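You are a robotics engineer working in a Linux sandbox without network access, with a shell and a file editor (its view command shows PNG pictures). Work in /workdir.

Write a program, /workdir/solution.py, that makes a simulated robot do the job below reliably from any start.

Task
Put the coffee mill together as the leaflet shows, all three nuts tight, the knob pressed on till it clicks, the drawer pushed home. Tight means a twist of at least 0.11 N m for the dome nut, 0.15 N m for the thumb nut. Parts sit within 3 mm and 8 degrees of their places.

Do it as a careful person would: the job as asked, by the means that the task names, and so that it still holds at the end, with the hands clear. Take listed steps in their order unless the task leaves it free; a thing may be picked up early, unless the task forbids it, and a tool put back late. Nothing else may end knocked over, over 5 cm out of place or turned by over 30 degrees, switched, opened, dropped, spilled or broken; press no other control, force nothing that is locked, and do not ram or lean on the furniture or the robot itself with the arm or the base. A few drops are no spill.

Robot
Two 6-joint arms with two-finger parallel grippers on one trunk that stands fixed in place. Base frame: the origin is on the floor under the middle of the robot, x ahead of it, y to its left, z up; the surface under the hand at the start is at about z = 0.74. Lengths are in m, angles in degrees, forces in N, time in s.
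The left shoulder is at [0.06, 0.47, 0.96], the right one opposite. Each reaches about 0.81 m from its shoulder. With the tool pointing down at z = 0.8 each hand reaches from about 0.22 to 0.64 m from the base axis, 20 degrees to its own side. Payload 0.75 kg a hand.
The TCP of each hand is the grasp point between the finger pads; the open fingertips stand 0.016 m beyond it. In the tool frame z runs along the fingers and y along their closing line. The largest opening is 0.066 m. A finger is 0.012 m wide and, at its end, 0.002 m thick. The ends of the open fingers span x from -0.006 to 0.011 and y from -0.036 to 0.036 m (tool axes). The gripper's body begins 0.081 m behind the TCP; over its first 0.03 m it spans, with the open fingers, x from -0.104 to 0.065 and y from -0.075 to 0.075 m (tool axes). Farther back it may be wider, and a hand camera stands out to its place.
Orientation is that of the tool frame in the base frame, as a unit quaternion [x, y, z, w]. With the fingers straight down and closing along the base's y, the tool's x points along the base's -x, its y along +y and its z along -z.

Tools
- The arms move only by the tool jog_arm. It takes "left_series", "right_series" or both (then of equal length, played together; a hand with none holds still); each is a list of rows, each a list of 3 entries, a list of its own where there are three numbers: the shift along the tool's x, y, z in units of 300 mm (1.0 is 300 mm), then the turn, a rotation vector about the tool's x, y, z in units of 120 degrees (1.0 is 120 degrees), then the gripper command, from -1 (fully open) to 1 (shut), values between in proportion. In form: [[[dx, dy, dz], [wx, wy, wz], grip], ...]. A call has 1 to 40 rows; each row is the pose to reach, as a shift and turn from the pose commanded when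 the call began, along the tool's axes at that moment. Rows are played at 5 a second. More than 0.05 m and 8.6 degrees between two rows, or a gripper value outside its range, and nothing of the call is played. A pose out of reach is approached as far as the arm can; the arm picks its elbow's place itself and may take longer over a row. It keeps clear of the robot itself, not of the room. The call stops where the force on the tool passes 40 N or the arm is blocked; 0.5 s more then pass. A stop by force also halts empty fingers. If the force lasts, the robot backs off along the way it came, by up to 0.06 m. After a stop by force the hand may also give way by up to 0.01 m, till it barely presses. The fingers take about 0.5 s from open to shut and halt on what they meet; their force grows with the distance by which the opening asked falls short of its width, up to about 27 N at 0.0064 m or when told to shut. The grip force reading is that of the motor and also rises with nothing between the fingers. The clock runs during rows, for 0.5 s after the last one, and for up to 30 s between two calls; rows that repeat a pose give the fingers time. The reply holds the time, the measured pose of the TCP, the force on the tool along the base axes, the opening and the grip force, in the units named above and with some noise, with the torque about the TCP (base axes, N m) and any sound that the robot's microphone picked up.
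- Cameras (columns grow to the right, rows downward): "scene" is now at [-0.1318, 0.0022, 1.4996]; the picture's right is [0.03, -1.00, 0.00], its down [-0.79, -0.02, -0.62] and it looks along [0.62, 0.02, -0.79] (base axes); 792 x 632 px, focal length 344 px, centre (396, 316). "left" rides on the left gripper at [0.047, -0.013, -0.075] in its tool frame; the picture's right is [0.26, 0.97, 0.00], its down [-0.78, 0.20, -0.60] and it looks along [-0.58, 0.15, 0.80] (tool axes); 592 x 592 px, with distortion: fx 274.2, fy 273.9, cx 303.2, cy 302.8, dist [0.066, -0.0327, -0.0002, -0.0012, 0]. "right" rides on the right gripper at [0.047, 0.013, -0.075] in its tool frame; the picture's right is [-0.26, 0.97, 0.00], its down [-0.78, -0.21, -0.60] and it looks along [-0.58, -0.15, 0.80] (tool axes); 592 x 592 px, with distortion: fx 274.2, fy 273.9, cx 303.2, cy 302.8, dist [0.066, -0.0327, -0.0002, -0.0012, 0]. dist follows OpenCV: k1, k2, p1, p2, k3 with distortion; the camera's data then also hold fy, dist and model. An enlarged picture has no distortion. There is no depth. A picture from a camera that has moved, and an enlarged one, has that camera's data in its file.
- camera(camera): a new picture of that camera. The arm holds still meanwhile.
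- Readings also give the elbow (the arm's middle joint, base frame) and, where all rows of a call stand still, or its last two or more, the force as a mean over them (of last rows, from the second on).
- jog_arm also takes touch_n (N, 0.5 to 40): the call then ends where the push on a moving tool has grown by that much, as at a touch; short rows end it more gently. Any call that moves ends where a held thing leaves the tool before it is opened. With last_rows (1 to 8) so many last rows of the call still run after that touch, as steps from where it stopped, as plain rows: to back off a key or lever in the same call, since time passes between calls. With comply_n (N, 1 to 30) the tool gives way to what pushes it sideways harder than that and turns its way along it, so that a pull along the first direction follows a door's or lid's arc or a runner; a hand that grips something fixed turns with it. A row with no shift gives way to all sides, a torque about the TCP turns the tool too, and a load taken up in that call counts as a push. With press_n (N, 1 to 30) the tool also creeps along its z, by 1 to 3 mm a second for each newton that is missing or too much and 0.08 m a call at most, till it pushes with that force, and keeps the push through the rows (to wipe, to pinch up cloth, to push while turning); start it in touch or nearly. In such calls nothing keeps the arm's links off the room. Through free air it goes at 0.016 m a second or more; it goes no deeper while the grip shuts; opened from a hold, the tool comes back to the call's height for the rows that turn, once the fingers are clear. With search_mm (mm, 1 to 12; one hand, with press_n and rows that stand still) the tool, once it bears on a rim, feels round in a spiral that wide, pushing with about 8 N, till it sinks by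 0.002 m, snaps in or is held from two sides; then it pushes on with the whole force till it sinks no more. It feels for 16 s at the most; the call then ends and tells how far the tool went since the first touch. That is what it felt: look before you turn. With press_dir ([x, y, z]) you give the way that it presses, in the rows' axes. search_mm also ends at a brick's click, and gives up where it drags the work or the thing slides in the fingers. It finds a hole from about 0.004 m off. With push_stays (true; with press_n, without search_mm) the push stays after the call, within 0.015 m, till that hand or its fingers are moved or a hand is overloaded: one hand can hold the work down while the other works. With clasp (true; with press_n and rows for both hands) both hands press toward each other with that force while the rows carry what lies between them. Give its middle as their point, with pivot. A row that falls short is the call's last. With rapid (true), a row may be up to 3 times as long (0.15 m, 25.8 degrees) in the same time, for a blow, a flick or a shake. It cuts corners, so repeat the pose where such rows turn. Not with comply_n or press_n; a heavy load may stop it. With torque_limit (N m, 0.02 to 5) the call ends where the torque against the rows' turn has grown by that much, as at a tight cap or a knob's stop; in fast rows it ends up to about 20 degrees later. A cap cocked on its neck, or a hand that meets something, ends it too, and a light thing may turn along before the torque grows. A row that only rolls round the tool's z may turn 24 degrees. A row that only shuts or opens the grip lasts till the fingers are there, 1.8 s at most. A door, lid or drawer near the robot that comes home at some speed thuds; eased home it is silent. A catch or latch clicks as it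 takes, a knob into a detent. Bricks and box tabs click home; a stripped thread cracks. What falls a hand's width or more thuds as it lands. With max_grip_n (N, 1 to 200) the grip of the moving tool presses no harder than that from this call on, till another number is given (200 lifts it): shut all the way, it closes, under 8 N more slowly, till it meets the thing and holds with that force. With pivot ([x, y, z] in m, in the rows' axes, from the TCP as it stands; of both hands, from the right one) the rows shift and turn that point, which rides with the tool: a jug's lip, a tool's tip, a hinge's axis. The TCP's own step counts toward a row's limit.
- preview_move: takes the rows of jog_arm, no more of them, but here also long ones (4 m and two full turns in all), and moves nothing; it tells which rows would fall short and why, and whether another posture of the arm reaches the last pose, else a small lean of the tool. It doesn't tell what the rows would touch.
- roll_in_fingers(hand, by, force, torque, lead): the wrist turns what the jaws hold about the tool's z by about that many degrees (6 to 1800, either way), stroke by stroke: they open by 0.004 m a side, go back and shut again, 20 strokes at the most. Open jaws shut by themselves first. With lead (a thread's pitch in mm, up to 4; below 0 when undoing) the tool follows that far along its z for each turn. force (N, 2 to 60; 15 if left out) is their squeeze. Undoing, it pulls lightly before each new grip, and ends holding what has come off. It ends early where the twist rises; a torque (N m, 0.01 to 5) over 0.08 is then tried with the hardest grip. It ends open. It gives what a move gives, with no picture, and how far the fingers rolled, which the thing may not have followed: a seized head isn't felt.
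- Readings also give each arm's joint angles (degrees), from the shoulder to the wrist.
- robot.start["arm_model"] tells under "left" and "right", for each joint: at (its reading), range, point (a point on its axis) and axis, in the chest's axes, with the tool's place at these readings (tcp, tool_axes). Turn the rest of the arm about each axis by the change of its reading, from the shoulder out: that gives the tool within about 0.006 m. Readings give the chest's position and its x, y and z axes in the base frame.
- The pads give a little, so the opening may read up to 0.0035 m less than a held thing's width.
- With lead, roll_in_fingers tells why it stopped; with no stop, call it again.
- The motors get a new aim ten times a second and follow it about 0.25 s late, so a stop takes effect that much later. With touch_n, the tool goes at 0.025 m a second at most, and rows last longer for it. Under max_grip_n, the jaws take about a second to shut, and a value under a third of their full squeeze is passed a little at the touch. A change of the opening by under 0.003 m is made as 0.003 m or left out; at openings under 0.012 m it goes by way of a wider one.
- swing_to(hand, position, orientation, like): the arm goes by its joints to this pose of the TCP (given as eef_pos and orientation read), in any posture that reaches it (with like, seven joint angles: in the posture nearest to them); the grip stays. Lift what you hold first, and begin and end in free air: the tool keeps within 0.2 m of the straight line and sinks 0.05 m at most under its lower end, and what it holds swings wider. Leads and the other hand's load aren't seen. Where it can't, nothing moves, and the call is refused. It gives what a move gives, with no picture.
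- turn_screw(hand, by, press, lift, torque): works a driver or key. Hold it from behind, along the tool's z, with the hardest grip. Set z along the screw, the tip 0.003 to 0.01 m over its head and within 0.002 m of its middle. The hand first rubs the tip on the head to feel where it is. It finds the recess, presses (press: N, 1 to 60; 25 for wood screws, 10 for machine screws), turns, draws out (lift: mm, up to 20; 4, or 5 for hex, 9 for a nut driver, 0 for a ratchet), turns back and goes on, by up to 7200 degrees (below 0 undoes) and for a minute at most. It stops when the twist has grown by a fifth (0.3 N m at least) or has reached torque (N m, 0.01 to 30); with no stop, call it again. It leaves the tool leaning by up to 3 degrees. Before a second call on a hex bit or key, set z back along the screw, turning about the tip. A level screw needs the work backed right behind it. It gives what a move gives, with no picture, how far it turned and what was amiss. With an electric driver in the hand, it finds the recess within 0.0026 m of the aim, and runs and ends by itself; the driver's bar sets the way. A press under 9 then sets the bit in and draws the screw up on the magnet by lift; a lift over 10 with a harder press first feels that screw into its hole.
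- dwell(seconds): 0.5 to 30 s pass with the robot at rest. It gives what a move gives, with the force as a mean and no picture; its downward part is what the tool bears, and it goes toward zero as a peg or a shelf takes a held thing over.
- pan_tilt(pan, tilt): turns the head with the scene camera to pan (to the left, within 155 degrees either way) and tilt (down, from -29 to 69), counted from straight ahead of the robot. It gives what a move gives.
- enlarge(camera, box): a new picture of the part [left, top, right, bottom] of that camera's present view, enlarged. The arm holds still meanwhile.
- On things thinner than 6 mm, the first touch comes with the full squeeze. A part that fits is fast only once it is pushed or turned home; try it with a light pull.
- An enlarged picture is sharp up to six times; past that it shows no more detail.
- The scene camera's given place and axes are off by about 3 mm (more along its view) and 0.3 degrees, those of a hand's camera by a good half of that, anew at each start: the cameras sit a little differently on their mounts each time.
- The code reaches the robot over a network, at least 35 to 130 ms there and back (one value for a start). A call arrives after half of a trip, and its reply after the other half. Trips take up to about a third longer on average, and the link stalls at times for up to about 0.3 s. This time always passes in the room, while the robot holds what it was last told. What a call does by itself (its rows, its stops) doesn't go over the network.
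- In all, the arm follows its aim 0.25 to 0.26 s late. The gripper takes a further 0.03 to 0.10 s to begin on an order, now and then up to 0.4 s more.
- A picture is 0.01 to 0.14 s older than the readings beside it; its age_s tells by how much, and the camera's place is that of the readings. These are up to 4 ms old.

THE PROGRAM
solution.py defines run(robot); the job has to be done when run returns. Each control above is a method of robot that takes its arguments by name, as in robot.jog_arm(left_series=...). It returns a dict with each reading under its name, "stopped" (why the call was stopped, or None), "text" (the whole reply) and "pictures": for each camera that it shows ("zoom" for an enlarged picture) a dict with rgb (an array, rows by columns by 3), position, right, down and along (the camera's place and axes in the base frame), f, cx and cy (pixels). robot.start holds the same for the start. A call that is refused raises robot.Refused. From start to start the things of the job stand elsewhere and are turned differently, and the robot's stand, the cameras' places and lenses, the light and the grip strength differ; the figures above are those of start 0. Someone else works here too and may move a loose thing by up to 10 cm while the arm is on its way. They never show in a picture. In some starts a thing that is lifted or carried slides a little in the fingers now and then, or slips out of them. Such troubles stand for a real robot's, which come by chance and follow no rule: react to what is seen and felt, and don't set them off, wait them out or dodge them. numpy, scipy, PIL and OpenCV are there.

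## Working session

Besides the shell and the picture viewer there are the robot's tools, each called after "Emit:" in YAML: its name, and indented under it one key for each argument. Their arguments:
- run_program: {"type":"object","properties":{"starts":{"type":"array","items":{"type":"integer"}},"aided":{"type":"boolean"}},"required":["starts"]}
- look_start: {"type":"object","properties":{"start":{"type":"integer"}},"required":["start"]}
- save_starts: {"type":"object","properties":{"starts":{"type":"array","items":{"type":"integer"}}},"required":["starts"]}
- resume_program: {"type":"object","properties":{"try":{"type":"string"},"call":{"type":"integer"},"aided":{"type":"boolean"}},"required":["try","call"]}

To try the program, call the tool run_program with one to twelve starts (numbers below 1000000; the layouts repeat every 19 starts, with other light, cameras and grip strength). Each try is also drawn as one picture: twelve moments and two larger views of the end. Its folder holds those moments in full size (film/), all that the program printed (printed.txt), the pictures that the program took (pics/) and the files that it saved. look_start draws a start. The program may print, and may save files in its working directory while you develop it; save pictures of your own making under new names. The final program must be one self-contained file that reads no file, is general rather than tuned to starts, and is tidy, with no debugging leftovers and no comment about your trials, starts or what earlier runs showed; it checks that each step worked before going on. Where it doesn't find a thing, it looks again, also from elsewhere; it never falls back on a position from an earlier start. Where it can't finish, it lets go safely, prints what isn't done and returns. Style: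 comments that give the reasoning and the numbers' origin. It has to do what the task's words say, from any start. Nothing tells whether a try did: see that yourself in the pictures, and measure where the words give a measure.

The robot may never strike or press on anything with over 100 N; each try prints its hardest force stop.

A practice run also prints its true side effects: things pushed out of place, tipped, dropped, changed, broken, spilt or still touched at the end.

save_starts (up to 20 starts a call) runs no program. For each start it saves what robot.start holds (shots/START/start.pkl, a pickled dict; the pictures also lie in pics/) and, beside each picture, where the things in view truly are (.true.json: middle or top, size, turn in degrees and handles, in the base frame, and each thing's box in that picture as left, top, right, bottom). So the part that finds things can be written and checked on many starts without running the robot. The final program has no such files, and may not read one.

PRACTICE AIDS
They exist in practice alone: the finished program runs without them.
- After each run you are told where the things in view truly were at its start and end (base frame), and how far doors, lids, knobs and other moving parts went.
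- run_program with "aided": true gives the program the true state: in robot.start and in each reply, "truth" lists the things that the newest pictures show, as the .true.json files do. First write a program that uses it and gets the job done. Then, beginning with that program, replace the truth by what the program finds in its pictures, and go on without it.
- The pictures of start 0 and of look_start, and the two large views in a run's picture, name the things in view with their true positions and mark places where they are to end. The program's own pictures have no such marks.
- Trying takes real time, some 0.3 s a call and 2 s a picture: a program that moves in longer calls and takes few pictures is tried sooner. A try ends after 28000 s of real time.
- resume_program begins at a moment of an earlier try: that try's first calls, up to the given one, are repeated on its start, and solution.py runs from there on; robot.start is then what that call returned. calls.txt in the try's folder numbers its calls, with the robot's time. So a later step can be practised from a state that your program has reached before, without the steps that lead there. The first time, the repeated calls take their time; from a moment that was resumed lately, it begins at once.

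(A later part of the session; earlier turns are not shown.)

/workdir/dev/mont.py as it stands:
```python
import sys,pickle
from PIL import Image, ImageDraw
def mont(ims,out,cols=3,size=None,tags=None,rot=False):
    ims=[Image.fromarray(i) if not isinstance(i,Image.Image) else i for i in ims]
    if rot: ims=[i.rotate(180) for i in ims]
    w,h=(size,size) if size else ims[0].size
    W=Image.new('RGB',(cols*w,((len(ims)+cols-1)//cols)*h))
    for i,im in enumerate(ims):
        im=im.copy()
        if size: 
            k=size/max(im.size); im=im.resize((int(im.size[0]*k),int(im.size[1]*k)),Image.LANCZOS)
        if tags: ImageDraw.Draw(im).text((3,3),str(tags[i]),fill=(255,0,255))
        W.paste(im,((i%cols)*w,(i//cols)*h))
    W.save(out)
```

Emit:
run_program:
  starts: [0,8,1]
  aided: true

```text
start 0: the program crashed; ended at 52 s after 19 calls; force stops 0; side effects: none; picture: runs/020_start0/film.png
truly, at the start (base frame, m): mill case middle [0.414, 0.022, 0.786], turned -87.0 degrees; cone burr middle [0.498, 0.165, 0.796], turned 35.0 degrees; ring burr middle [0.309, 0.328, 0.751], turned 58.0 degrees; bean hopper middle [0.627, -0.275, 0.759], turned -20.0 degrees; shaft bush middle [0.598, 0.236, 0.749], turned 125.0 degrees; burr spring middle [0.45, 0.328, 0.748], turned -17.0 degrees; thrust collar middle [0.415, -0.384, 0.744], turned -62.0 degrees; mill crank middle [0.352, -0.258, 0.752], turned -51.0 degrees; grounds drawer middle [0.344, 0.219, 0.76], turned -8.0 degrees; thumb nut middle [0.413, 0.407, 0.751], turned 20.0 degrees; dome nut middle [0.357, -0.137, 0.748], turned 158.0 degrees; crank knob middle [0.459, -0.146, 0.753], turned -41.0 degrees; parts block middle [0.5, 0.39, 0.752], turned -90.0 degrees
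truly, at the end (base frame, m): mill case middle [0.414, 0.022, 0.786], turned -87.0 degrees; cone burr middle [0.498, 0.165, 0.796], turned 35.0 degrees; ring burr middle [0.309, 0.328, 0.751], turned 58.0 degrees; bean hopper middle [0.627, -0.275, 0.759], turned -20.0 degrees; shaft bush middle [0.598, 0.236, 0.749], turned 125.0 degrees; thrust collar middle [0.415, -0.384, 0.744], turned -62.0 degrees; mill crank middle [0.352, -0.258, 0.752], turned -51.0 degrees; grounds drawer middle [0.439, 0.202, 0.76], turned -12.0 degrees; thumb nut middle [0.413, 0.407, 0.751], turned 20.0 degrees; thumb nut middle [0.526, -0.028, 0.751], turned 21.0 degrees; dome nut middle [0.357, -0.137, 0.748], turned 158.0 degrees; crank knob middle [0.459, -0.146, 0.753], turned -41.0 degrees; parts block middle [0.5, 0.39, 0.752], turned -90.0 degrees
)
calib [ 0.2 -0.4 -0.1  0.1 -1.4 -1.6 -0.  -0.   0.   0.   0.  -0. ] [ 4.5 -1.3] [ 0.2 -0.1 -0.1  0.1  0.3 -0. ]
 fit 2 call 7 t 13.5: case [-0.2 -0.4 0.8] [-0.1 -0.7 0.2] | case:0.96(400)
calib [ 0.1 -0.3 -0.2  0.4 -1.2 -2.  -0.  -0.   0.  -0.   0.  -0. ] [ 3.6 -1.4] [-0.3 -0.4  0.3 -0.3 -0.8  0. ]
 fit 3 call 9 t 19.9: case [ 0.1 -2.9 2. ] [ 0. 0. -0.] | case:0.90(400)
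calib [ 0.2 -0.2 -0.2  0.2 -1.5 -1.7 -0.  -0.   0.  -0.   0.   0. ] [ 5.  -2.8] [ 0.  -1.1  0.6  0.5 -0.2  0.2]
 fit 4 call 12 t 29.9: case [-4.9 2.4 -0.9] [-0.1 -0.  0.1] | case:0.81(400)
calib [ 0.3 -0.3 -0.1  0.2 -1.5 -1.8 -0.3 -0.1 -0.1 -0.1  0.   0. ] [ 3.8 -3.1] [-0.1  0.1 -0.  -0.2 -0.4 -0.2]
 fit 5 call 14 t 34.3: case [ 1.3 -1.4 -1.6] [-0.6 -0.2 -0.6] | case:0.93(400)
calib [ 0.3 -0.3 -0.1  0.2 -1.5 -1.6 -0.6 -0.1 -0.1  0.6  0.2 -1. ] [ 3.9 -3.3] [ 0.4 -0.2 -0.1 -0.1  0.1 -0.2]
 fit 6 call 16 t 40.6: case [-1.6 1.5 -0.9] [ 0. -0.3 0.4] | case:0.93(400)
calib [ 0.4 -0.2 -0.2  0.2 -1.5 -1.5 -0.7 -0.1 -0.2  0.7  0.5 -1. ] [ 3.3 -3.9] [-0.4  0.7 -0.5 -0.2 -0.6  0.4]
['case', 'cone burr', 'ring burr', 'hopper', 'bush', 'spring', 'collar', 'crank', 'drawer', 'thumb nut', 'dome nut', 'knob', 'parts block', 'leaflet', 'thumb nut']
=== calib at call 16 t 40.6 cpu 5
slide left [360.  90. 740.] 4.341940272675836e-15 ['drawer']
 fit 7 call 19 t 52.1: drawer [12.1 -1.2 0.4] [ 0.  0. -2.9] | drawer:0.20(400)
Traceback (most recent call last):
  File "solution.py", line 1435, in run
    job.place_case()
    ~~~~~~~~~~~~~~^^
  File "solution.py", line 1147, in place_case
    self.set_aside(thing, self.sweep(case.pose, plan.goal))
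    ~~~~~~~~~~~~~~^^^^^^^^^^^^^^^^^^^^^^^^^^^^^^^^^^^^^^^^^
  File "solution.py", line 1203, in set_aside
    return self.set_down(thing, plan)
           ~~~~~~~~~~~~~^^^^^^^^^^^^^
  File "solution.py", line 1190, in set_down
    self.lift(thing, plan)
    ~~~~~~~~~^^^^^^^^^^^^^
  File "solution.py", line 1207, in lift
    self.hands.pick(thing, plan)
    ~~~~~~~~~~~~~~~^^^^^^^^^^^^^
  File "solution.py", line 1012, in pick
    self.close_look(arm, thing)
    ~~~~~~~~~~~~~~~^^^^^^^^^^^^
  File "solution.py", line 1003, in close_look
    raise Trouble(f"the {thing.kind.name} is not where it was seen")
<run_path>.Trouble: the drawer is not where it was seen

start 8: the program ran to its end; ended at 174 s after 131 calls; force stops 0; side effects: none; picture: runs/020_start8/film.png
truly, at the start (base frame, m): mill case middle [0.427, 0.036, 0.786], turned -2.0 degrees; cone burr middle [0.426, 0.439, 0.796], turned -79.0 degrees; ring burr middle [0.329, 0.29, 0.751], turned -37.0 degrees; bean hopper middle [0.535, -0.197, 0.759], turned 170.0 degrees; shaft bush middle [0.555, 0.45, 0.749], turned -99.0 degrees; thrust collar middle [0.331, -0.296, 0.744], turned -112.0 degrees; mill crank middle [0.324, -0.089, 0.752], turned 25.0 degrees; grounds drawer middle [0.507, 0.215, 0.76], turned 117.0 degrees; thumb nut middle [0.368, 0.413, 0.751], turned -153.0 degrees; thumb nut middle [0.404, -0.184, 0.751], turned -144.0 degrees; dome nut middle [0.328, -0.415, 0.748], turned -48.0 degrees; crank knob middle [0.5, -0.427, 0.753], turned -70.0 degrees; parts block middle [0.5, 0.39, 0.752], turned -90.0 degrees
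truly, at the end (base frame, m): mill case middle [0.346, 0.09, 0.786], turned 1.0 degrees; cone burr middle [0.39, 0.069, 0.825], turned -105.0 degrees; ring burr middle [0.347, 0.087, 0.836], turned -75.0 degrees; bean hopper middle [0.344, 0.096, 0.856], turned -179.0 degrees; shaft bush middle [0.555, 0.45, 0.749], turned -99.0 degrees; burr spring middle [0.507, 0.508, 0.748], turned -128.0 degrees; thrust collar middle [0.331, -0.296, 0.744], turned -112.0 degrees; mill crank middle [0.324, -0.089, 0.752], turned 25.0 degrees; grounds drawer middle [0.507, 0.215, 0.76], turned 117.0 degrees; thumb nut middle [0.368, 0.413, 0.751], turned -153.0 degrees; thumb nut middle [0.404, -0.184, 0.751], turned -144.0 degrees; dome nut middle [0.328, -0.415, 0.748], turned -48.0 degrees; crank knob middle [0.5, -0.427, 0.753], turned -70.0 degrees; parts block middle [0.5, 0.39, 0.752], turned -90.0 degrees
8]; case [ 2. -0.6 0.7] [0.7 0.6 0.2]; cone burr [ 0. -0. 0.] [ 0.1 0.2 -0.3] | case:0.91(186)/0.92(151) cone:0.28(43)/0.20(61) ring:0.63(215)/0.51(336) hopper:0.91(399)/0.81(399)
   creep [  0.9  10.5 -58.8] [0.2 0.2 6.4] lead [-0.7  1.4 -1.1] f [ -5.8 -10.8  -1.1]
   creep [  3.7   3.2 -36.9] [ 0.9 -0.2  1.5] lead [2.5 2.7 2.4] f [-12.6 -22.5  -6.6]
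   creep [ -0.4  -3.2 -27.6] [-0.4  0.1 -0.1] lead [ 1.5 -0.3 -5. ] f [2.  4.5 4.4]
   creep [-0.2 -0.5 -9.2] [ 0.  -0.1 -0.2] lead [ 1.1 -0.7  0.9] f [4.6 8.2 2.9]
   creep [-0.3 -0.4 -5. ] [-0.1 -0.  -0.3] lead [ 0.8 -0.7  1. ] f [4.6 8.  4.6]
   creep [-0.2 -0.3 -2.9] [-0.1 -0.  -0.3] lead [ 0.8 -0.7  0.9] f [3.9 6.9 4.3]
   creep [-0.1 -0.1 -0.7] [-0.1 -0.1 -0.3] lead [ 0.7 -0.6  1.3] f [4.  7.  2.9]
   creep [  0.8  -9.6 -34.1] [-0.1 -0.1 -0.3] lead [ 0.7 -0.6  1.3] f [4.  7.  2.9]
   creep [ 1.  -0.1 -9.5] [ 1.1 -0.6  0.1] lead [ 1.1 -0.8 10.5] f [ 7.3 14.   1.1]
   creep [1.  2.4 2.7] [ 1.  -0.4  0. ] lead [ 1.1  1.1 18.4] f [10.4 19.4 -1.7]
 fit 19 call 120 t 161.4: hopper [-0.  0.1 0.3] [1.3 0. 0.2]; case [-0.3 0.  0. ] [ 0.1 -0.5 -0.5]; cone burr [-0. -0. -0.1] [ 0.5 -2.2 2.5] | case:0.96(246)/0.94(104) cone:0.45(38)/0.31(55) ring:0.48(145)/0.41(209) hopper:0.89(399)/0.81(399)
   creep [ -0.3   1.5 -17.6] [1.3 0.1 0.4] lead [ 1.2  0.1 17.8] f [10.4 19.4 -1.7]
   creep [ -0.8  -0.6 -13. ] [-0.2  0.4 -0.6] lead [ 0.4 -0.3 14.5] f [ 9.8 19.5  0.7]
   creep [ -1.3  -2.  -12.2] [-0.8  0.5 -0.6] lead [-0.3 -1.3  9.5] f [10.1 20.1  2.7]
   creep [ -1.1  -1.1 -12. ] [-0.7  0.2  0.1] lead [-0.6 -0.8  4.3] f [-1.1 -3.1 -1. ]
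   creep [ -1.3  -1.6 -11.6] [-0.8  0.3  0.2] lead [-1.2 -1.5 -0.7] f [ 6.6 12.2  5.8]
   creep [ -1.1  -1.9 -11.4] [-0.7  0.5  0. ] lead [-1.2 -2.1 -5.6] f [-0.4 -0.8  4.1]
   creep [ -0.6  -1.3 -11.2] [-0.4  0.4 -0.2] lead [ -0.9  -2.2 -10.6] f [ -9.7 -15.2   2.6]
   creep [ -0.2  -1.5 -10.7] [-0.4  0.2 -0.4] lead [ -0.8  -2.8 -15.2] f [-1.7 -1.1  8.1]
   creep [ -0.3  -1.5 -24.7] [-0.4  0.2 -0.4] lead [ -0.8  -2.8 -15.2] f [-1.7 -1.1  8.1]
seated hopper 23.72040966757327
 fit 20 call 131 t 173.3: case [-0.4 0.5 0.3] [ 0.1 -0.3 0.3]; cone burr [-0. 0. 0.] [-1.6 -4.1 4.5]; hopper [0.2 0. 1.5] [0.7 0.2 4.8] | case:0.78(170)/0.68(196) cone:0.59(83)/0.58(166) ring:0.56(18)/0.38(32) hopper:0.34(348)/0.38(399)
check hopper [0.2 0.  1.5] 0.7493390791096765 [([0.346, 0.09, 0.786], 1.0, 0, [0.74, 0.833]), ([0.344, 0.096, 0.856], -179.0, 21, [0.815, 0.897])]
=== hopper at call 131 t 173.3 cpu 17

start 1: the program crashed; ended at 102 s after 61 calls; force stops 1, the hardest at 40 N; side effects: none; picture: runs/020_start1/film.png
truly, at the start (base frame, m): mill case middle [0.374, 0.015, 0.786], turned 111.0 degrees; cone burr middle [0.433, 0.292, 0.796], turned -53.0 degrees; ring burr middle [0.575, 0.14, 0.751], turned 68.0 degrees; bean hopper middle [0.397, -0.265, 0.759], turned -110.0 degrees; shaft bush middle [0.503, 0.524, 0.749], turned -99.0 degrees; burr spring middle [0.321, 0.227, 0.748], turned 91.0 degrees; thrust collar middle [0.6, -0.22, 0.744], turned 178.0 degrees; mill crank middle [0.562, 0.029, 0.752], turned 112.0 degrees; grounds drawer middle [0.558, -0.081, 0.76], turned 72.0 degrees; thumb nut middle [0.504, 0.264, 0.751], turned -94.0 degrees; thumb nut middle [0.645, -0.183, 0.751], turned 68.0 degrees; dome nut middle [0.521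, -0.275, 0.748], turned 28.0 degrees; crank knob middle [0.582, -0.418, 0.753], turned 148.0 degrees
truly, at the end (base frame, m): mill case middle [0.353, -0.038, 0.786], turned 149.0 degrees; cone burr middle [0.301, -0.052, 0.825], turned -75.0 degrees; ring burr middle [0.575, 0.14, 0.751], turned 68.0 degrees; bean hopper middle [0.397, -0.265, 0.759], turned -110.0 degrees; shaft bush middle [0.503, 0.524, 0.749], turned -99.0 degrees; burr spring middle [0.321, 0.227, 0.748], turned 91.0 degrees; thrust collar middle [0.6, -0.22, 0.744], turned 178.0 degrees; mill crank middle [0.562, 0.029, 0.752], turned 112.0 degrees; grounds drawer middle [0.558, -0.081, 0.76], turned 72.0 degrees; thumb nut middle [0.504, 0.264, 0.751], turned -94.0 degrees; thumb nut middle [0.645, -0.183, 0.751], turned 68.0 degrees; dome nut middle [0.521, -0.275, 0.748], turned 28.0 degrees; crank knob middle [0.582, -0.418, 0.753], turned 148.0 degrees; coffee mill leaflet middle [0.758, 0.14, 0.873], turned -88.0 degrees; parts block middle [0.5, 0.39, 0.752], turned -90.0 degrees
-0.2  0.1] lead [ 0.7  1.1 -8.5] f [ 2.  -4.1  3.8]
   creep [ 1.   0.7 -3.5] [ 0.1 -0.1  0. ] lead [ 1.   0.8 -8.3] f [ 1.2 -3.3  4.2]
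   creep [ 1.1  0.7 -0.7] [-0.  -0.2  0.1] lead [ 1.1  1.  -7.3] f [-2.6  1.9  2.4]
   creep [0.6 1.5 0.3] [ 0.2 -0.2  0.1] lead [ 0.8  1.8 -8.1] f [  5.8 -11.1  10.1]
seated cone burr -1.2801897581258261
 fit 13 call 60 t 98.9: case [-0.2 0.1 0.4] [ 0.1 -0.1 -0.1]; cone burr [-0. -0.1 -0.1] [0.8 0.2 1.4] | case:0.99(383)/0.91(149) cone:0.88(117)/0.70(315)
check cone burr [-0.  -0.1 -0.1] 0.7905471821507378 [([0.349, -0.03, 0.786], 147.0, 0, [0.74, 0.833]), ([0.349, -0.03, 0.856], -124.0, 0, [0.8, 0.912])]
=== cone at call 60 t 98.9 cpu 9
plan ring burr left 0.55 tilt 20.0
   [61 jog_arm] stopped in row 8 (left hand): the force on the tool passed its limit at 40 N (the readings are from after the stop); the commanded pose is now the measured one stops so far: 1, the hardest at 40 N | stopped in row 8 (left hand): the force on the tool passed its limit at 40 N (the readings are from after the stop); the commanded pose is now the measured one
Traceback (most recent call last):
  File "solution.py", line 1439, in run
    job.put_in(job.the(kind), seats[kind]); checkpoint(job, kind.name.split()[0])
    ~~~~~~~~~~^^^^^^^^^^^^^^^^^^^^^^^^^^^^
  File "solution.py", line 1287, in put_in
    arm = self.bring(thing, seat)
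  File "solution.py", line 1273, in bring
    plan = self.fetch(thing, thing.kind.twins(goal(0)), seat.entry + LEAD_IN, upright)
  File "solution.py", line 1223, in fetch
    self.lift(thing, plan)
    ~~~~~~~~~^^^^^^^^^^^^^
  File "solution.py", line 1207, in lift
    self.hands.pick(thing, plan)
    ~~~~~~~~~~~~~~~^^^^^^^^^^^^^
  File "solution.py", line 1011, in pick
    self.bench.travel(arm, shift(z=HOVER) @ aimed)
    ~~~~~~~~~~~~~~~~~^^^^^^^^^^^^^^^^^^^^^^^^^^^^^
  File "solution.py", line 870, in travel
    return arm.follow(path)
           ~~~~~~~~~~^^^^^^
  File "solution.py", line 685, in follow
    raise Trouble(f"the {self.side} arm was stopped on its way ({self.stopped})")
<run_path>.Trouble: the left arm was stopped on its way (stopped in row 8 (left hand): the force on the tool passed its limit at 40 N (the readings are from after the stop); the commanded pose is now the measured one)
```

```bash
cd /workdir; cat runs/020_start8/printed.txt | cut -c1-230 | sed -n '14,110p'
```

```text
['case', 'cone burr', 'ring burr', 'hopper', 'bush', 'collar', 'crank', 'drawer', 'thumb nut', 'thumb nut', 'dome nut', 'knob', 'parts block', 'leaflet', 'spring']
=== calib at call 16 t 40.9 cpu 4
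slide left [340.  90. 740.] 1.9863185429424948e-16 []
 fit 7 call 19 t 49.4: case [-0.3 -0.1 -0. ] [-0.3 0.2 -0.1] | case:0.99(371)
   creep [ -0.1  -1.  -45. ] [-0.3 -0.  -0.2] lead [-0.7 -0.7 -4.4] f [-14.4  15.8  -0.9]
   creep [ -1.9   1.2 -30.1] [-0.2  0.2 -0.2] lead [-2.6  0.6 -7.5] f [ 3.3 -3.6  5.6]
   creep [ -1.5   1.1 -18. ] [ 0.   0.4 -0.1] lead [-3.   0.9 -9. ] f [ 2.8 -2.5  5.1]
   creep [ -0.7   1.1 -10.3] [ 0.   0.4 -0.1] lead [-2.8  1.4 -9.4] f [ 3.9 -1.7  5.2]
   creep [ 0.2  1.2 -5.3] [ 0.   0.2 -0.2] lead [-2.2  2.  -9. ] f [ 2.1 -2.4  4.8]
   creep [ 0.4  1.4 -2.8] [ 0.   0.  -0.2] lead [-2.   2.7 -8.9] f [ 1.9 -2.9  5.8]
   creep [0.8 0.5 0.3] [0.2 0.2 0.2] lead [-1.3  2.4 -7.6] f [ 4.3 -3.8  6.7]
pick case left miss [ 0.8 -0.5  0.3] [ 0.1 -0.2  0.2]
gap 0.0422 0.0424
 fit 8 call 28 t 59.7: case [-0.7 -0.1 -0.6] [-0.1 0.1 -0.1] | case:1.00(233)
 fit 9 call 32 t 64.1: case [-0.1 0.4 -0.3] [-0.2 0.2 0.1] | case:0.99(355)
=== case at call 32 t 64.1 cpu 6
plan cone burr left 0.06 tilt 0.0
 fit 10 call 34 t 67.8: cone burr [0.4 2.6 0.6] [-0.1 0. -1.4] | cone:0.85(290)
   creep [  0.9   5.2 -45.6] [ 0.8 -0.1 -1.5] lead [-0.2  2.4 -4.4] f [-2.1 -0.5  3.6]
   creep [ -1.8   1.9 -28.5] [ 0.3  0.3 -0.6] lead [-2.1  3.8 -5.3] f [ 1.4 -0.2  6.2]
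   creep [ -1.5   0.6 -16.2] [ 0.4  0.  -0.2] lead [-2.6  3.3 -5.9] f [ 1.4 -0.9  5.8]
   creep [-1.3  0.3 -8.7] [ 0.3  0.2 -0.2] lead [-3.   3.3 -5.7] f [ 2.4 -0.9  5.8]
   creep [-0.4 -0.5 -4.5] [-0.1 -0.2 -0.2] lead [-2.7  2.7 -5.4] f [2.2 0.2 5.9]
   creep [-0.3 -0.4 -2.1] [-0.2  0.1 -0.1] lead [-2.8  2.5 -5.1] f [1.4 0.9 5.4]
   creep [ 0.2 -0.5 -1.1] [-0.2  0.1 -0.1] lead [-2.5  2.2 -5.9] f [1.9 1.1 6.3]
   creep [ 0.1 -0.4  1.5] [-0.1  0.  -0.1] lead [-2.5  2.1 -5.1] f [ 1.  -0.4  5.4]
pick cone burr left miss [0.2 0.4 1.5] [-0.1  0.  -0.1]
gap 0.007 0.0078
 fit 11 call 46 t 81.0: cone burr [ 2. -0.1 1.2] [-1.1 -3.4 1. ]; case [-0.8 0.4 0.5] [-0.5 0.1 -0.1] | case:0.96(371)/0.88(196) cone:0.91(81)/0.89(170)
   creep [ -2.9  -0.4 -33.7] [0.  3.6 1.1] lead [ 0.6 -0.4 -4.5] f [-6.1  9.5 -1.4]
   creep [  0.7  -1.1 -18.4] [-0.2  0.9  0.1] lead [ 2.  -1.2 -4.4] f [-9.9 12.  -1.9]
   creep [ -1.   -0.8 -11.3] [-0.1  0.2  0.1] lead [ 0.7 -1.3 -5.6] f [-5.8  6.3  0.4]
   creep [-2.   1.2 -7.4] [ 0.1  0.3 -0.1] lead [-0.6 -0.  -6.8] f [-2.   2.   2.6]
   creep [-1.2  1.6 -4.3] [ 0.3  0.1 -0.1] lead [-0.8  0.6 -7. ] f [-1.   1.3  3.7]
   creep [-0.6  1.6 -3. ] [ 0.3  0.  -0.1] lead [-0.8  1.1 -7.6] f [ 3.  -1.3  4.1]
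   creep [-0.9  1.6 -1.2] [ 0.3  0.  -0.1] lead [-1.4  1.7 -7.6] f [ 0.9 -3.4  4.9]
   creep [ -0.9   1.5 -10.2] [ 0.3  0.  -0.1] lead [-1.4  1.7 -7.6] f [ 0.9 -3.4  4.9]
   creep [-3.   1.9 -8.6] [ 0.5  0.4 -0.2] lead [ -3.    2.  -10.6] f [ 6.  -7.6 11.4]
   creep [-4.4  2.9 -8.4] [ 0.9  0.6 -0.2] lead [ -4.6   2.5 -14.3] f [-2.9  6.1  8.1]
seated cone burr 7.355117734735629
 fit 12 call 58 t 92.0: case [-0.1 0. -0.2] [-0.1 -0.2 -0.1]; cone burr [-0. -0. -0.] [ 0.1 -4.2 -3.1] | case:0.93(389)/0.76(162) cone:0.57(75)/0.32(219)
check cone burr [-0. -0. -0.] 4.226923446464676 [([0.346, 0.09, 0.786], 1.0, 0, [0.74, 0.833]), ([0.393, 0.074, 0.825], -99.0, 91, [0.804, 0.846])]
=== cone at call 58 t 92.0 cpu 9
plan ring burr left 0.06 tilt 0.0
 fit 13 call 60 t 96.1: ring burr [-0. -1.4 -4. ] [-0.1 0.3 0.5] | ring:0.86(400)
   creep [ -1.4   2.2 -52.4] [0.6 0.8 0.6] lead [-2.4  4.2 -6.3] f [ 1.9 -0.3  5.5]
   creep [  0.2   0.4 -35. ] [-0.   0.1  0.1] lead [-2.   4.4 -6.9] f [ 1.5 -1.8  7. ]
   creep [ -0.6   1.  -19. ] [-0.   0.1  0.1] lead [-2.8  5.2 -6.7] f [ 1.8 -1.7  5.3]
   creep [  0.1   0.4 -10.8] [-0.   0.1  0.1] lead [-2.2  5.  -7.1] f [ 1.7 -0.8  5.8]
   creep [-0.3 -0.2 -6.1] [-0.   0.1  0.1] lead [-2.6  4.6 -7.3] f [ 1.7 -2.3  5.2]
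   creep [ 0.4 -0.7 -2.5] [-0.   0.   0.1] lead [-2.   4.  -6.4] f [-0.6  0.7  5.5]
   creep [ 1.5 -1.5 -0.2] [-0.4 -0.4  0.1] lead [-0.8  3.  -5.9] f [-3.7  2.8  5.1]
pick ring burr left miss [ 1.9  0.8 -0.2] [-0.2  0.5  0.1]
gap 0.0383 0.0414
 fit 14 call 71 t 109.2: ring burr [-6.3 0.1 -1. ] [0.5 6.6 1.5]; case [-0.6 -0.3 0.6] [-0.1 0.2 0.1]; cone burr [ 0. 0. -0.] [-2.2 0.5 -2. ] | case:0.95(338)/0.85(149) cone:0.65(34)/0.44(105) ring:0.59(332)/0.40(400)
   creep [ -6.7   8.  -34.9] [-6.7 -2.3  1.6] lead [ 2.1 -1.8 -3.2] f [-9.4 12.4 -4.7]
   creep [-2.6  2.6 -4.3] [-3.  -1.6  0.5] lead [-0.4  0.8 11.6] f [ 11.4 -15.   -0.8]
   creep [-0.1 -0.6 -2.3] [-0.6 -0.3 -0. ] lead [-0.2 -0.1 11.7] f [ 10.9 -14.5  -0.6]
   creep [-0.6 -0.2 -0.9] [-0.   0.  -0.2] lead [-0.6 -0.1 11.3] f [ 10.  -15.3  -0.3]
   creep [  6.4  -5.8 -76.5] [-0.   0.  -0.2] lead [-0.6 -0.1 11.3] f [ 10.  -15.3  -0.3]
   creep [  0.9   0.2 -77.2] [ 1.7  1.2 -0.1] lead [ 0.2 -0.1 -7.1] f [-1.4  0.   4.2]
   creep [  0.7   0.3 -59. ] [ 0.3  0.4 -0.1] lead [ 0.5  0.1 -6.9] f [-3.6  3.5  1. ]
   creep [ -0.8   1.1 -41.7] [ 0.2  0.3 -0.1] lead [-0.7  1.  -7.7] f [ 0.5 -1.6  5.3]
   creep [ -1.    1.  -23.8] [ 0.1  0.2 -0.2] lead [-1.2  1.5 -7.8] f [ 1.  -1.8  4.6]
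   creep [  0.1   0.9 -12.8] [0.  0.  0.4] lead [-0.6  1.7 -7.5] f [ 0.6 -1.3  4.1]
   creep [-0.7  1.1 -7.3] [0.2 0.1 0.4] lead [-1.4  2.3 -7.7] f [ 0.8 -2.   5.4]
   creep [ 0.1  0.2 -3.4] [0.2 0.  0. ] lead [-0.8  1.9 -7.1] f [ 1.5 -1.9  5.2]
 fit 15 call 83 t 118.8: ring burr [-1.4 0.3 -0.1] [-0.5 -7. -0.7]; case [ 0.5 -0.1 -0.6] [ 0.5 0.1 -0. ]; cone burr [0. 0. 0.1] [-0.7 3.4 -2.3] | case:0.95(311)/0.86(83) cone:0.29(144)/0.41(70) ring:0.73(309)/0.72(400)
   creep [  0.1   2.5 -24.8] [ 7.2  2.5 -0.7] lead [ 0.2  1.6 -6.6] f [ 1.5 -1.9  5.2]
   creep [ -1.2  -1.5 -13.4] [ 1.7  0.5 -0.2] lead [-1.1 -0.2 -6.5] f [-8.3 11.4  0.3]
   creep [-1.8 -1.3 -7.3] [ 0.3  0.1 -0.4] lead [-2.2 -0.7 -6.4] f [-8.8 12.5  2.5]
   creep [-1.8 -1.6 -5.9] [-0.1  0.1 -0.4] lead [-2.9 -1.5 -8.3] f [-5.4 12.   5.3]
   creep [-3.2 -0.1 -5.2] [ 0.2  0.5 -0.3] lead [ -5.   -0.8 -10.2] f [0.1 3.5 6.1]
   creep [-3.2 -0.2 -3.6] [ 0.3  0.7 -0.5] lead [ -7.6  -1.  -10.9] f [3.8 0.2 8.2]
   creep [-1.  -1.4  0.4] [-0.2  0.1 -0.2] lead [-8.4 -2.2 -8.7] f [-2.6  9.8  6.5]
   creep [-1.1 -1.4 -8.6] [-0.2  0.1 -0.2] lead [-8.4 -2.2 -8.7] f [-2.6  9.8  6.5]
   creep [-1.1 -1.2 -8.6] [-0.1  0.2 -0.1] lead [ -8.6  -2.2 -12.6] f [ 1.8  3.7 10.8]
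   creep [-1.4 -0.7 -7.2] [-0.1  0.3 -0.1] lead [ -9.   -2.  -15.1] f [ 2.6  3.4 14. ]
seated ring burr 6.2056595471877705
 fit 16 call 95 t 131.2: case [-1.1 0.3 0.2] [-0.3 -0.  0.1]; cone burr [-0. -0. -0.] [-3.6 -1. -2.5]; ring burr [-0.2 0.6 2.1] [ 0.1 0.4 -0.2] | case:0.96(309)/0.69(35) cone:0.79(38)/0.68(139) ring:0.67(199)/0.40(400)
check ring burr [-0.2  0.6  2.1] 0.35670762714319776 [([0.346, 0.09, 0.786], 1.0, 0, [0.74, 0.833]), ([0.348, 0.088, 0.835], -74.0, 39, [0.811, 0.859])]
=== ring at call 95 t 131.2 cpu 12
plan hopper right 2.25 tilt 30.0
 fit 17 call 98 t 140.2: hopper [ 2.4 -1.9 0.9] [ 0.2 -0.1 -0.3] | hopper:0.93(400)
   creep [  4.2  -2.4 -44.2] [-0.3 -0.4 -0.3] lead [ 0.7 -0.9 -4.9] f [-10.7  -5.7   3.2]
   creep [  3.4  -1.  -24.7] [ 0.4 -0.6 -0.6] lead [ 3.4 -1.6 -3.5] f [-12.3  -5.2   4.9]
   creep [ -1.4  -0.8 -15.5] [-0.2  0.1  0.1] lead [ 1.6 -2.2 -5.3] f [-5.7 -1.3  5.9]
   creep [-2.2 -1.5 -9. ] [-0.3  0.3  0.1] lead [ 0.1 -3.1 -5.8] f [-3.  -0.7  4.1]
   creep [-2.3 -1.2 -6.3] [-0.3  0.5 -0.1] lead [-1.  -3.5 -7.1] f [2.3 0.2 5.4]
   creep [-2.3 -1.3 -4.6] [-0.3  0.6 -0.1] lead [-2.  -4.1 -8.2] f [2.8 1.6 5.1]
   creep [-1.3 -0.4 -1.9] [-0.1  0.3 -0. ] lead [-2.  -3.8 -7.6] f [-0.9 -1.   4.6]
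   creep [-0.7 -0.5 -0.8] [-0.1  0.1 -0.3] lead [-2.1 -4.1 -8.4] f [2.5 1.9 3.9]
pick hopper right miss [-1.1 -0.2 -0.3] [-0.1 -0.1 -0.2]
gap 0.0205 0.022
 fit 18 call 110 t 153.5: hopper [ 1. -0.2 0.3] [ 2. -0.9 5.8]; case [ 2. -0.6 0.7] [0.7 0.6 0.2]; cone burr [ 0. -0. 0.] [ 0.1 0.2 -0.3] | case:0.91(186)/0.92(151) cone:0.28(43)/0.20(61) ring:0.63(215)/0.51(336) hopper:0.91(399)/
   creep [  0.9  10.5 -58.8] [0.2 0.2 6.4] lead [-0.7  1.4 -1.1] f [ -5.8 -10.8  -1.1]
   creep [  3.7   3.2 -36.9] [ 0.9 -0.2  1.5] lead [2.5 2.7 2.4] f [-12.6 -22.5  -6.6]
```

View /workdir/runs/020_start8/film.png

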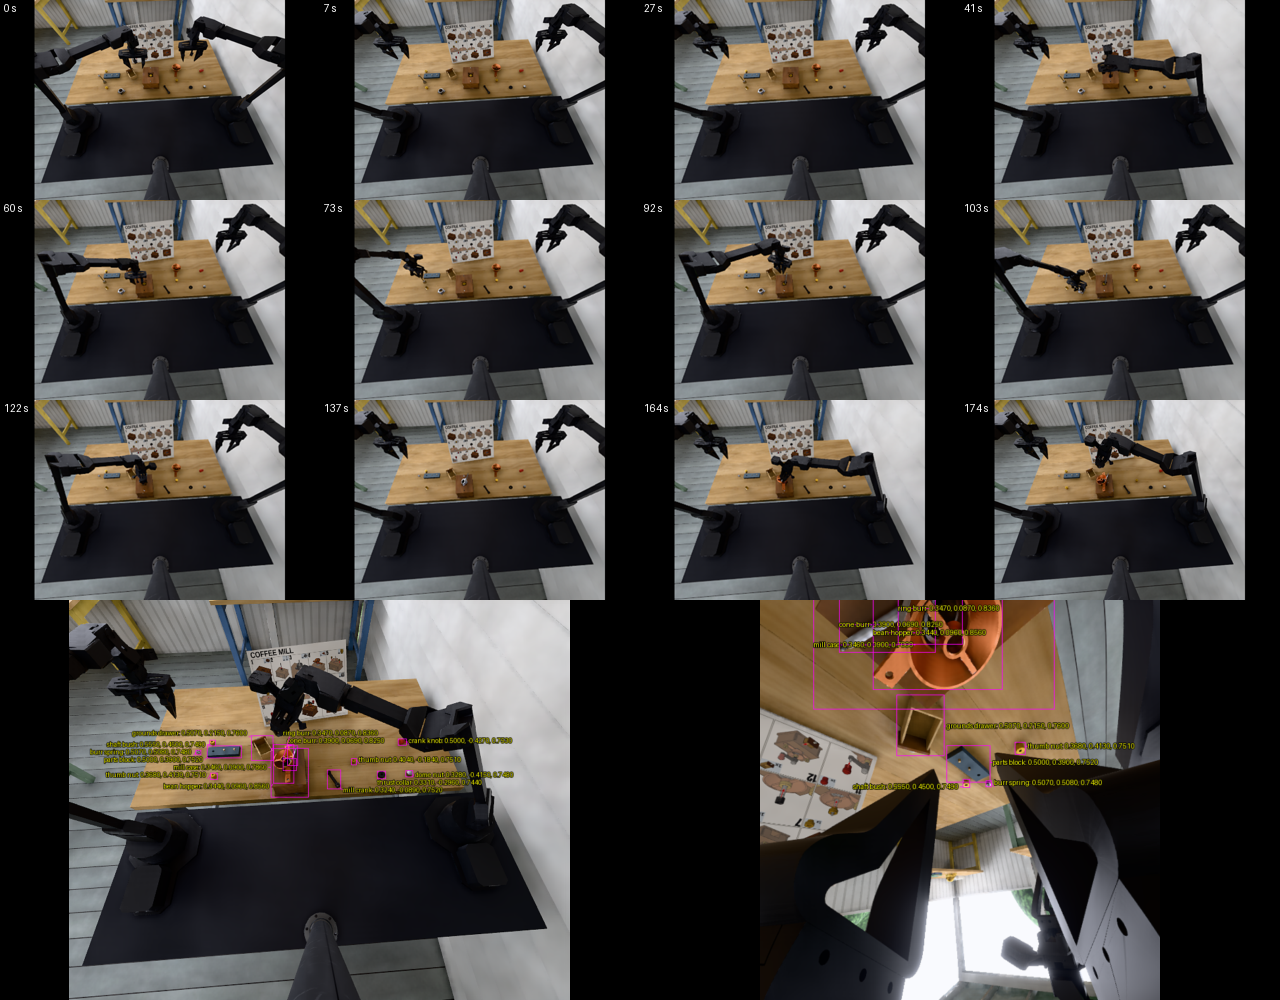

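```bash
cd /workdir; cat runs/020_start1/printed.txt | cut -c1-230 | sed -n '14,70p'; tail -3 runs/020_start1/calls.txt | cut -c1-600; python -c "
import sys; sys.path.insert(0,'dev')
from mont import *
import glob
f=sorted(glob.glob('runs/020_start1/ov*'))[-3:]; print(f)
ims=[Image.open(x) for x in f]
W=Image.new('RGB',(1184,592*2))
W.paste(ims[-2],(0,0)); W.paste(ims[-1],(0,592)); W.save('/tmp/a.png')"
```

```text
['case', 'cone burr', 'ring burr', 'hopper', 'bush', 'spring', 'collar', 'crank', 'drawer', 'thumb nut', 'thumb nut', 'dome nut', 'knob', 'parts block', 'leaflet']
=== calib at call 16 t 41.8 cpu 4
slide left [360. -30. 740.] 150.0 []
 fit 7 call 19 t 50.5: case [-0.4 0.3 0.3] [-0.  0.  0.2] | case:0.99(372)
   creep [ -1.9  -1.8 -45.2] [ 0.  -0.2  0.1] lead [-2.  -1.7 -5.4] f [-12.9  16.8  -0.2]
   creep [ -1.3   1.7 -30.8] [0.3 0.1 0. ] lead [-3.  0. -9.] f [ 2.4 -1.5  4.5]
   creep [ -0.7   1.4 -17.8] [ 0.2  0.2 -0.1] lead [-3.   0.6 -9.9] f [ 2.5 -2.7  4.9]
   creep [-0.2  1.2 -9.2] [ 0.3  0.1 -0.1] lead [-2.8  0.9 -9.3] f [ 2.2 -2.9  4.5]
   creep [ 0.1  0.7 -5. ] [ 0.2  0.2 -0.1] lead [-2.5  0.9 -9.3] f [ 2.6 -3.3  4.2]
   creep [ 0.6 -0.2 -1. ] [-0.2  0.1  0.1] lead [-2.   0.4 -7.6] f [-6.6  8.   1.7]
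   creep [ 1.4 -0.1  0.8] [-0.5 -0.   0.2] lead [-0.9  0.4 -7.6] f [-3.9  6.8  4.9]
pick case left miss [ 0.6 -1.3  0.7] [-0.1  0.5  0.2]
gap 0.0422 0.0424
 fit 8 call 28 t 62.6: case [ 1. -1.7 -0.6] [ 1.6 -0.1 9. ] | case:0.99(263)
 fit 9 call 30 t 65.2: case [0.1 0.2 0.5] [ 0.9 -0.5 -0.4] | case:1.00(261)
 fit 10 call 34 t 70.1: case [0. 0.1 0.6] [-0.1 -0.1 0.6] | case:0.99(362)
=== case at call 34 t 70.1 cpu 6
plan cone burr left 0.47 tilt 10.000000000000028
 fit 11 call 36 t 74.2: cone burr [3.9 3.7 1.8] [0.1 0.3 0.4] | cone:0.80(312)
   creep [  3.8   6.3 -46. ] [1.1 0.5 0.7] lead [-0.8  2.9 -6.4] f [ 1.6 -1.3  5.9]
   creep [ -0.3   1.6 -28.3] [ 0.4 -0.   0.2] lead [-1.5  3.8 -6.7] f [ 0.9 -2.4  6.3]
   creep [ -1.2  -0.7 -15.9] [-0.1 -0.1 -0.4] lead [-2.6  2.3 -7.1] f [ 3.6 -1.4  5.3]
   creep [-0.2 -0.3 -7.6] [-0.1  0.  -0.3] lead [-2.1  2.4 -5.9] f [ 2.3 -1.3  5.4]
   creep [-0.   0.1 -4.5] [ 0.   0.2 -0.1] lead [-1.9  2.7 -6.3] f [ 1.6 -0.1  6.2]
   creep [-0.2  0.  -2.2] [-0.   0.1  0. ] lead [-2.1  2.7 -6. ] f [-2.4  1.5  4. ]
   creep [ 0.9 -0.3 -0.2] [-0.1 -0.2  0. ] lead [-1.2  2.4 -5.8] f [-0.4 -0.2  4.6]
pick cone burr left miss [ 0.8  0.1 -0.3] [-0.1  0.2  0. ]
gap 0.0068 0.0078
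 fit 12 call 47 t 86.6: cone burr [-0.2 -0.1 -0.6] [-0.4 -0.3 -0.7]; case [1.4 0.7 0.3] [0.1 0. 0. ] | case:0.99(382)/0.97(270) cone:0.83(95)/0.88(194)
   creep [ -0.9  -2.2 -34.2] [ 0.2  0.3 -0.8] lead [-2.1 -2.8 -3.9] f [-11.1  18.1  -4.9]
   creep [ -0.3   2.1 -23.7] [ 0.3  0.5 -0.6] lead [-1.5 -1.1 -8.7] f [ 2.7 -3.8  4.7]
   creep [  1.    1.8 -12.8] [-0.1  0.2  0.4] lead [-0.2 -0.1 -8.6] f [ 1.7 -3.4  4.9]
   creep [ 0.9  1.6 -6.5] [-0.1  0.2  0.4] lead [ 0.3  0.5 -8.1] f [ 2.1 -4.1  5. ]
   creep [ 0.8  0.8 -2.8] [-0.  -0.   0.2] lead [ 0.4  0.4 -7.3] f [ 1.7 -3.7  4.7]
   creep [ 0.7  0.9 -1. ] [ 0.1 -0.1  0.2] lead [ 0.5  0.7 -7.3] f [ 2.7 -5.8  4.4]
   creep [  0.7   0.9 -10. ] [ 0.1 -0.1  0.2] lead [ 0.5  0.7 -7.3] f [ 2.7 -5.8  4.4]
   creep [ 0.9  1.3 -6.7] [ 0.2 -0.2  0.1] lead [ 0.7  1.1 -8.5] f [ 2.  -4.1  3.8]
   creep [ 1.   0.7 -3.5] [ 0.1 -0.1  0. ] lead [ 1.   0.8 -8.3] f [ 1.2 -3.3  4.2]
   creep [ 1.1  0.7 -0.7] [-0.  -0.2  0.1] lead [ 1.1  1.  -7.3] f [-2.6  1.9  2.4]
   creep [0.6 1.5 0.3] [ 0.2 -0.2  0.1] lead [ 0.8  1.8 -8.1] f [  5.8 -11.1  10.1]
seated cone burr -1.2801897581258261
 fit 13 call 60 t 98.9: case [-0.2 0.1 0.4] [ 0.1 -0.1 -0.1]; cone burr [-0. -0.1 -0.1] [0.8 0.2 1.4] | case:0.99(383)/0.91(149) cone:0.88(117)/0.70(315)
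check cone burr [-0.  -0.1 -0.1] 0.7905471821507378 [([0.349, -0.03, 0.786], 147.0, 0, [0.74, 0.833]), ([0.349, -0.03, 0.856], -124.0, 0, [0.8, 0.912])]
=== cone at call 60 t 98.9 cpu 9
plan ring burr left 0.55 tilt 20.0
   [61 jog_arm] stopped in row 8 (left hand): the force on the tool passed its limit at 40 N (the readings are from after the stop); the commanded pose is now the measured one stops so far: 1, the hardest at 40 N | stopped in row 
Traceback (most recent call last):
  File "solution.py", line 1439, in run
    job.put_in(job.the(kind), seats[kind]); checkpoint(job, kind.name.split()[0])
    ~~~~~~~~~~^^^^^^^^^^^^^^^^^^^^^^^^^^^^
  File "solution.py", line 1287, in put_in
    arm = self.bring(thing, seat)
  File "solution.py", line 1273, in bring
59 99.0 s camera
60 99.2 s enlarge
61 102.2 s jog_arm
['runs/020_start1/ov011_cone.jpg', 'runs/020_start1/ov012_cone+case.jpg', 'runs/020_start1/ov013_case+cone.jpg']
```

View /tmp/a.png

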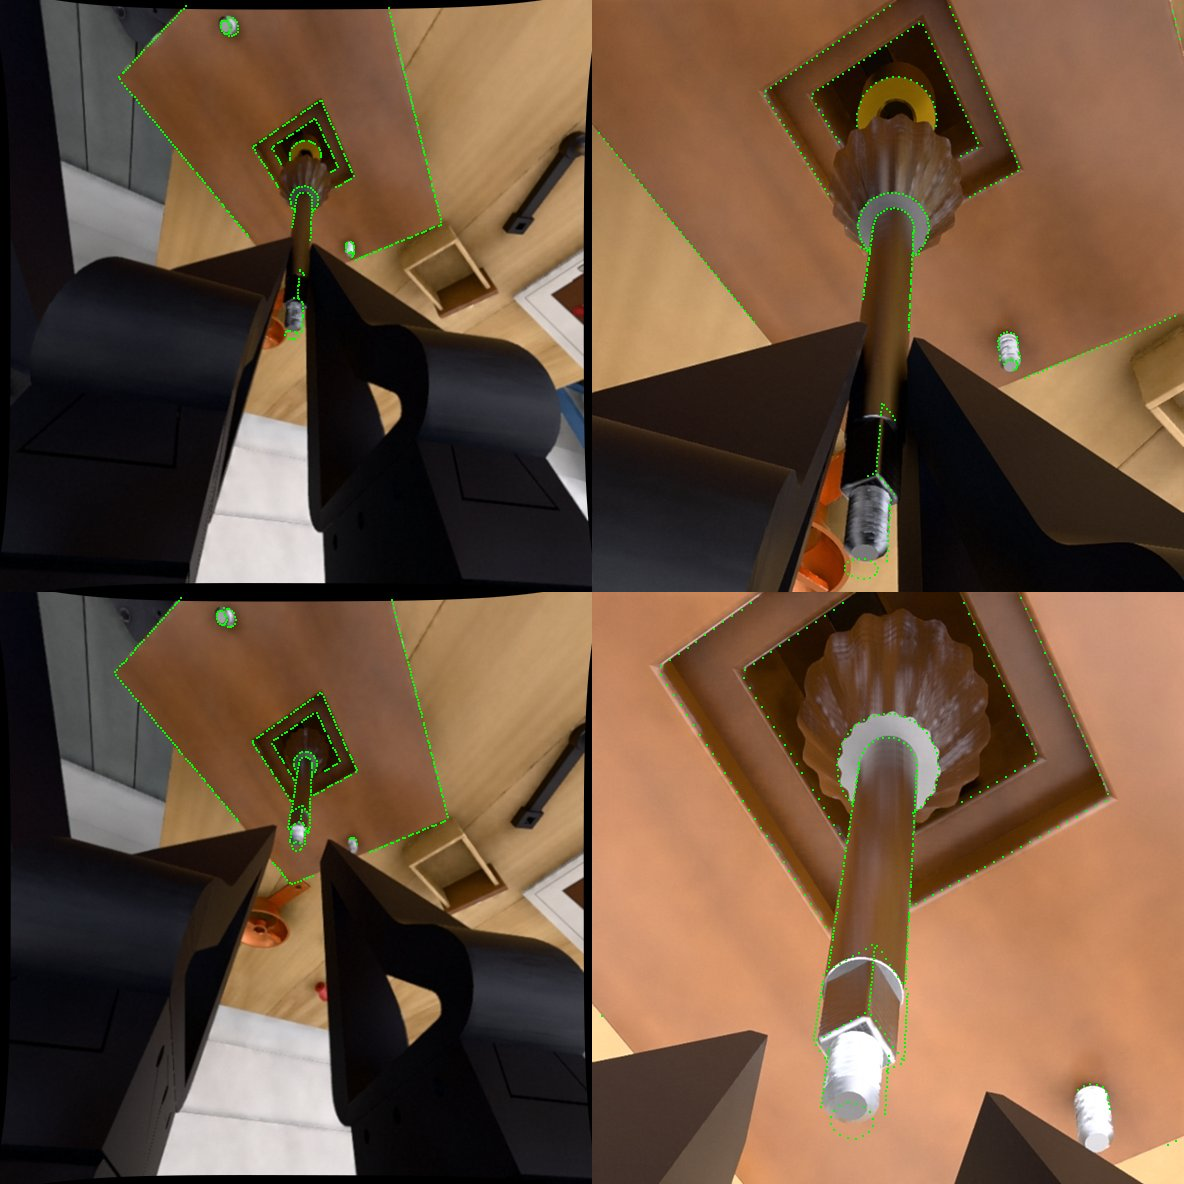

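```bash
cd /workdir; ls runs/020_start1/pics | tail -14; cat runs/020_start1/pics/$(ls runs/020_start1/pics | grep json | tail -1) | cut -c1-700; sed -n 1,40p dev/viz.py | cut -c1-200
```

```text
039_left.json
039_left.png
044_left.json
044_left.png
047_zoom.json
047_zoom.png
059_left.json
059_left.png
060_zoom.json
060_zoom.png
074_left.json
074_left.png
075_zoom.json
075_zoom.png
{"position": [0.331, 0.0269, 1.0004], "right": [0.9011, 0.4312, -0.0456], "down": [0.3389, -0.6349, 0.6943], "along": [0.2705, -0.6411, -0.7182], "f": 1183.0, "cx": 287.9, "cy": 740.4, "age_s": 0.038}
import sys,pickle,time
sys.path.insert(0,'/workdir/dev')
from mont import mont
for f in ['a_geom','c_vision']: exec(open(f'/workdir/dev/old/{f}.py').read())
np.set_printoptions(precision=4, suppress=True, linewidth=200)
def draw(sights,x,im=None,k=1,col=(0,255,0)):
    im=cv2.resize(sights[0].picture.rgb,None,fx=k,fy=k,interpolation=cv2.INTER_CUBIC) if im is None else im
    for s in sights:
        s.sample(x)
        for u in s.picture.pixels(carry(s.place(x),s.points)):
            v=np.rint((u+0.5)*k-0.5).astype(int); im[max(v[1],0):v[1]+1+(k>1),max(v[0],0):v[0]+1+(k>1)]=col
    return im
def bundle(make,P,free,groups,iters=5,reach=(3,2.5,2,1.5,1.5,1.5,1.5,1.5),sig=2.0):
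    """groups: list of [sights, x, spread]; fits shape params + x of each group"""
    P=dict(P); P0=dict(P)
    for it in range(iters):
        sh=make(P); pert=[make({**P,k:P[k]+1e-4}) for k in free]
        H=np.eye(len(free))/sig**2; b=np.array([P0[k]-P[k] for k in free])/sig**2
        for g in groups:
            sights,x,sp=g; sp=np.asarray(sp,float)
            for s in sights: s.shape=sh
            x,_=refine(sights,x,sp,reaches=(reach[it],)*2); g[1]=x
            A=np.eye(len(x)); a=-x/sp; B=np.zeros((len(x),len(free)))
            for s in sights:
                if s.support==0: continue
                found,w=s.found; here=s.place(x); eye=inv(here)[:3,3]
                px,n,rates=s.linearise(x,sp); e=((found-px)*n).sum(1)
                p0=sh.outline(eye)[0]; D=[]
                for q in pert:
                    p1=q.outline(eye)[0]
                    if len(p1)!=len(p0): D.append(np.zeros(len(px))); continue
                    D.append(((s.picture.pixels(carry(here,p1[s.index]))-s.picture.pixels(carry(here,p0[s.index])))*n).sum(1)/1e-4)
                D=np.array(D).T/3; Jx=np.einsum('ni,nik->nk',n,rates)/3; e=e/3
                A+=Jx.T@(Jx*w[:,None]); a+=Jx.T@(w*e); B+=Jx.T@(D*w[:,None]); H+=D.T@(D*w[:,None]); b+=D.T@(w*e)
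            H-=B.T@np.linalg.solve(A,B); b-=B.T@np.linalg.solve(A,a)
        d=np.linalg.solve(H,b)
        for k,v in zip(free,d): P[k]+=float(np.clip(v,-1,1))
    sd=np.sqrt(np.diag(np.linalg.inv(H)))
    print(' '.join(f'{k}={P[k]:.2f}({s:.2f})' for k,s in zip(free,sd)))
    return P
```

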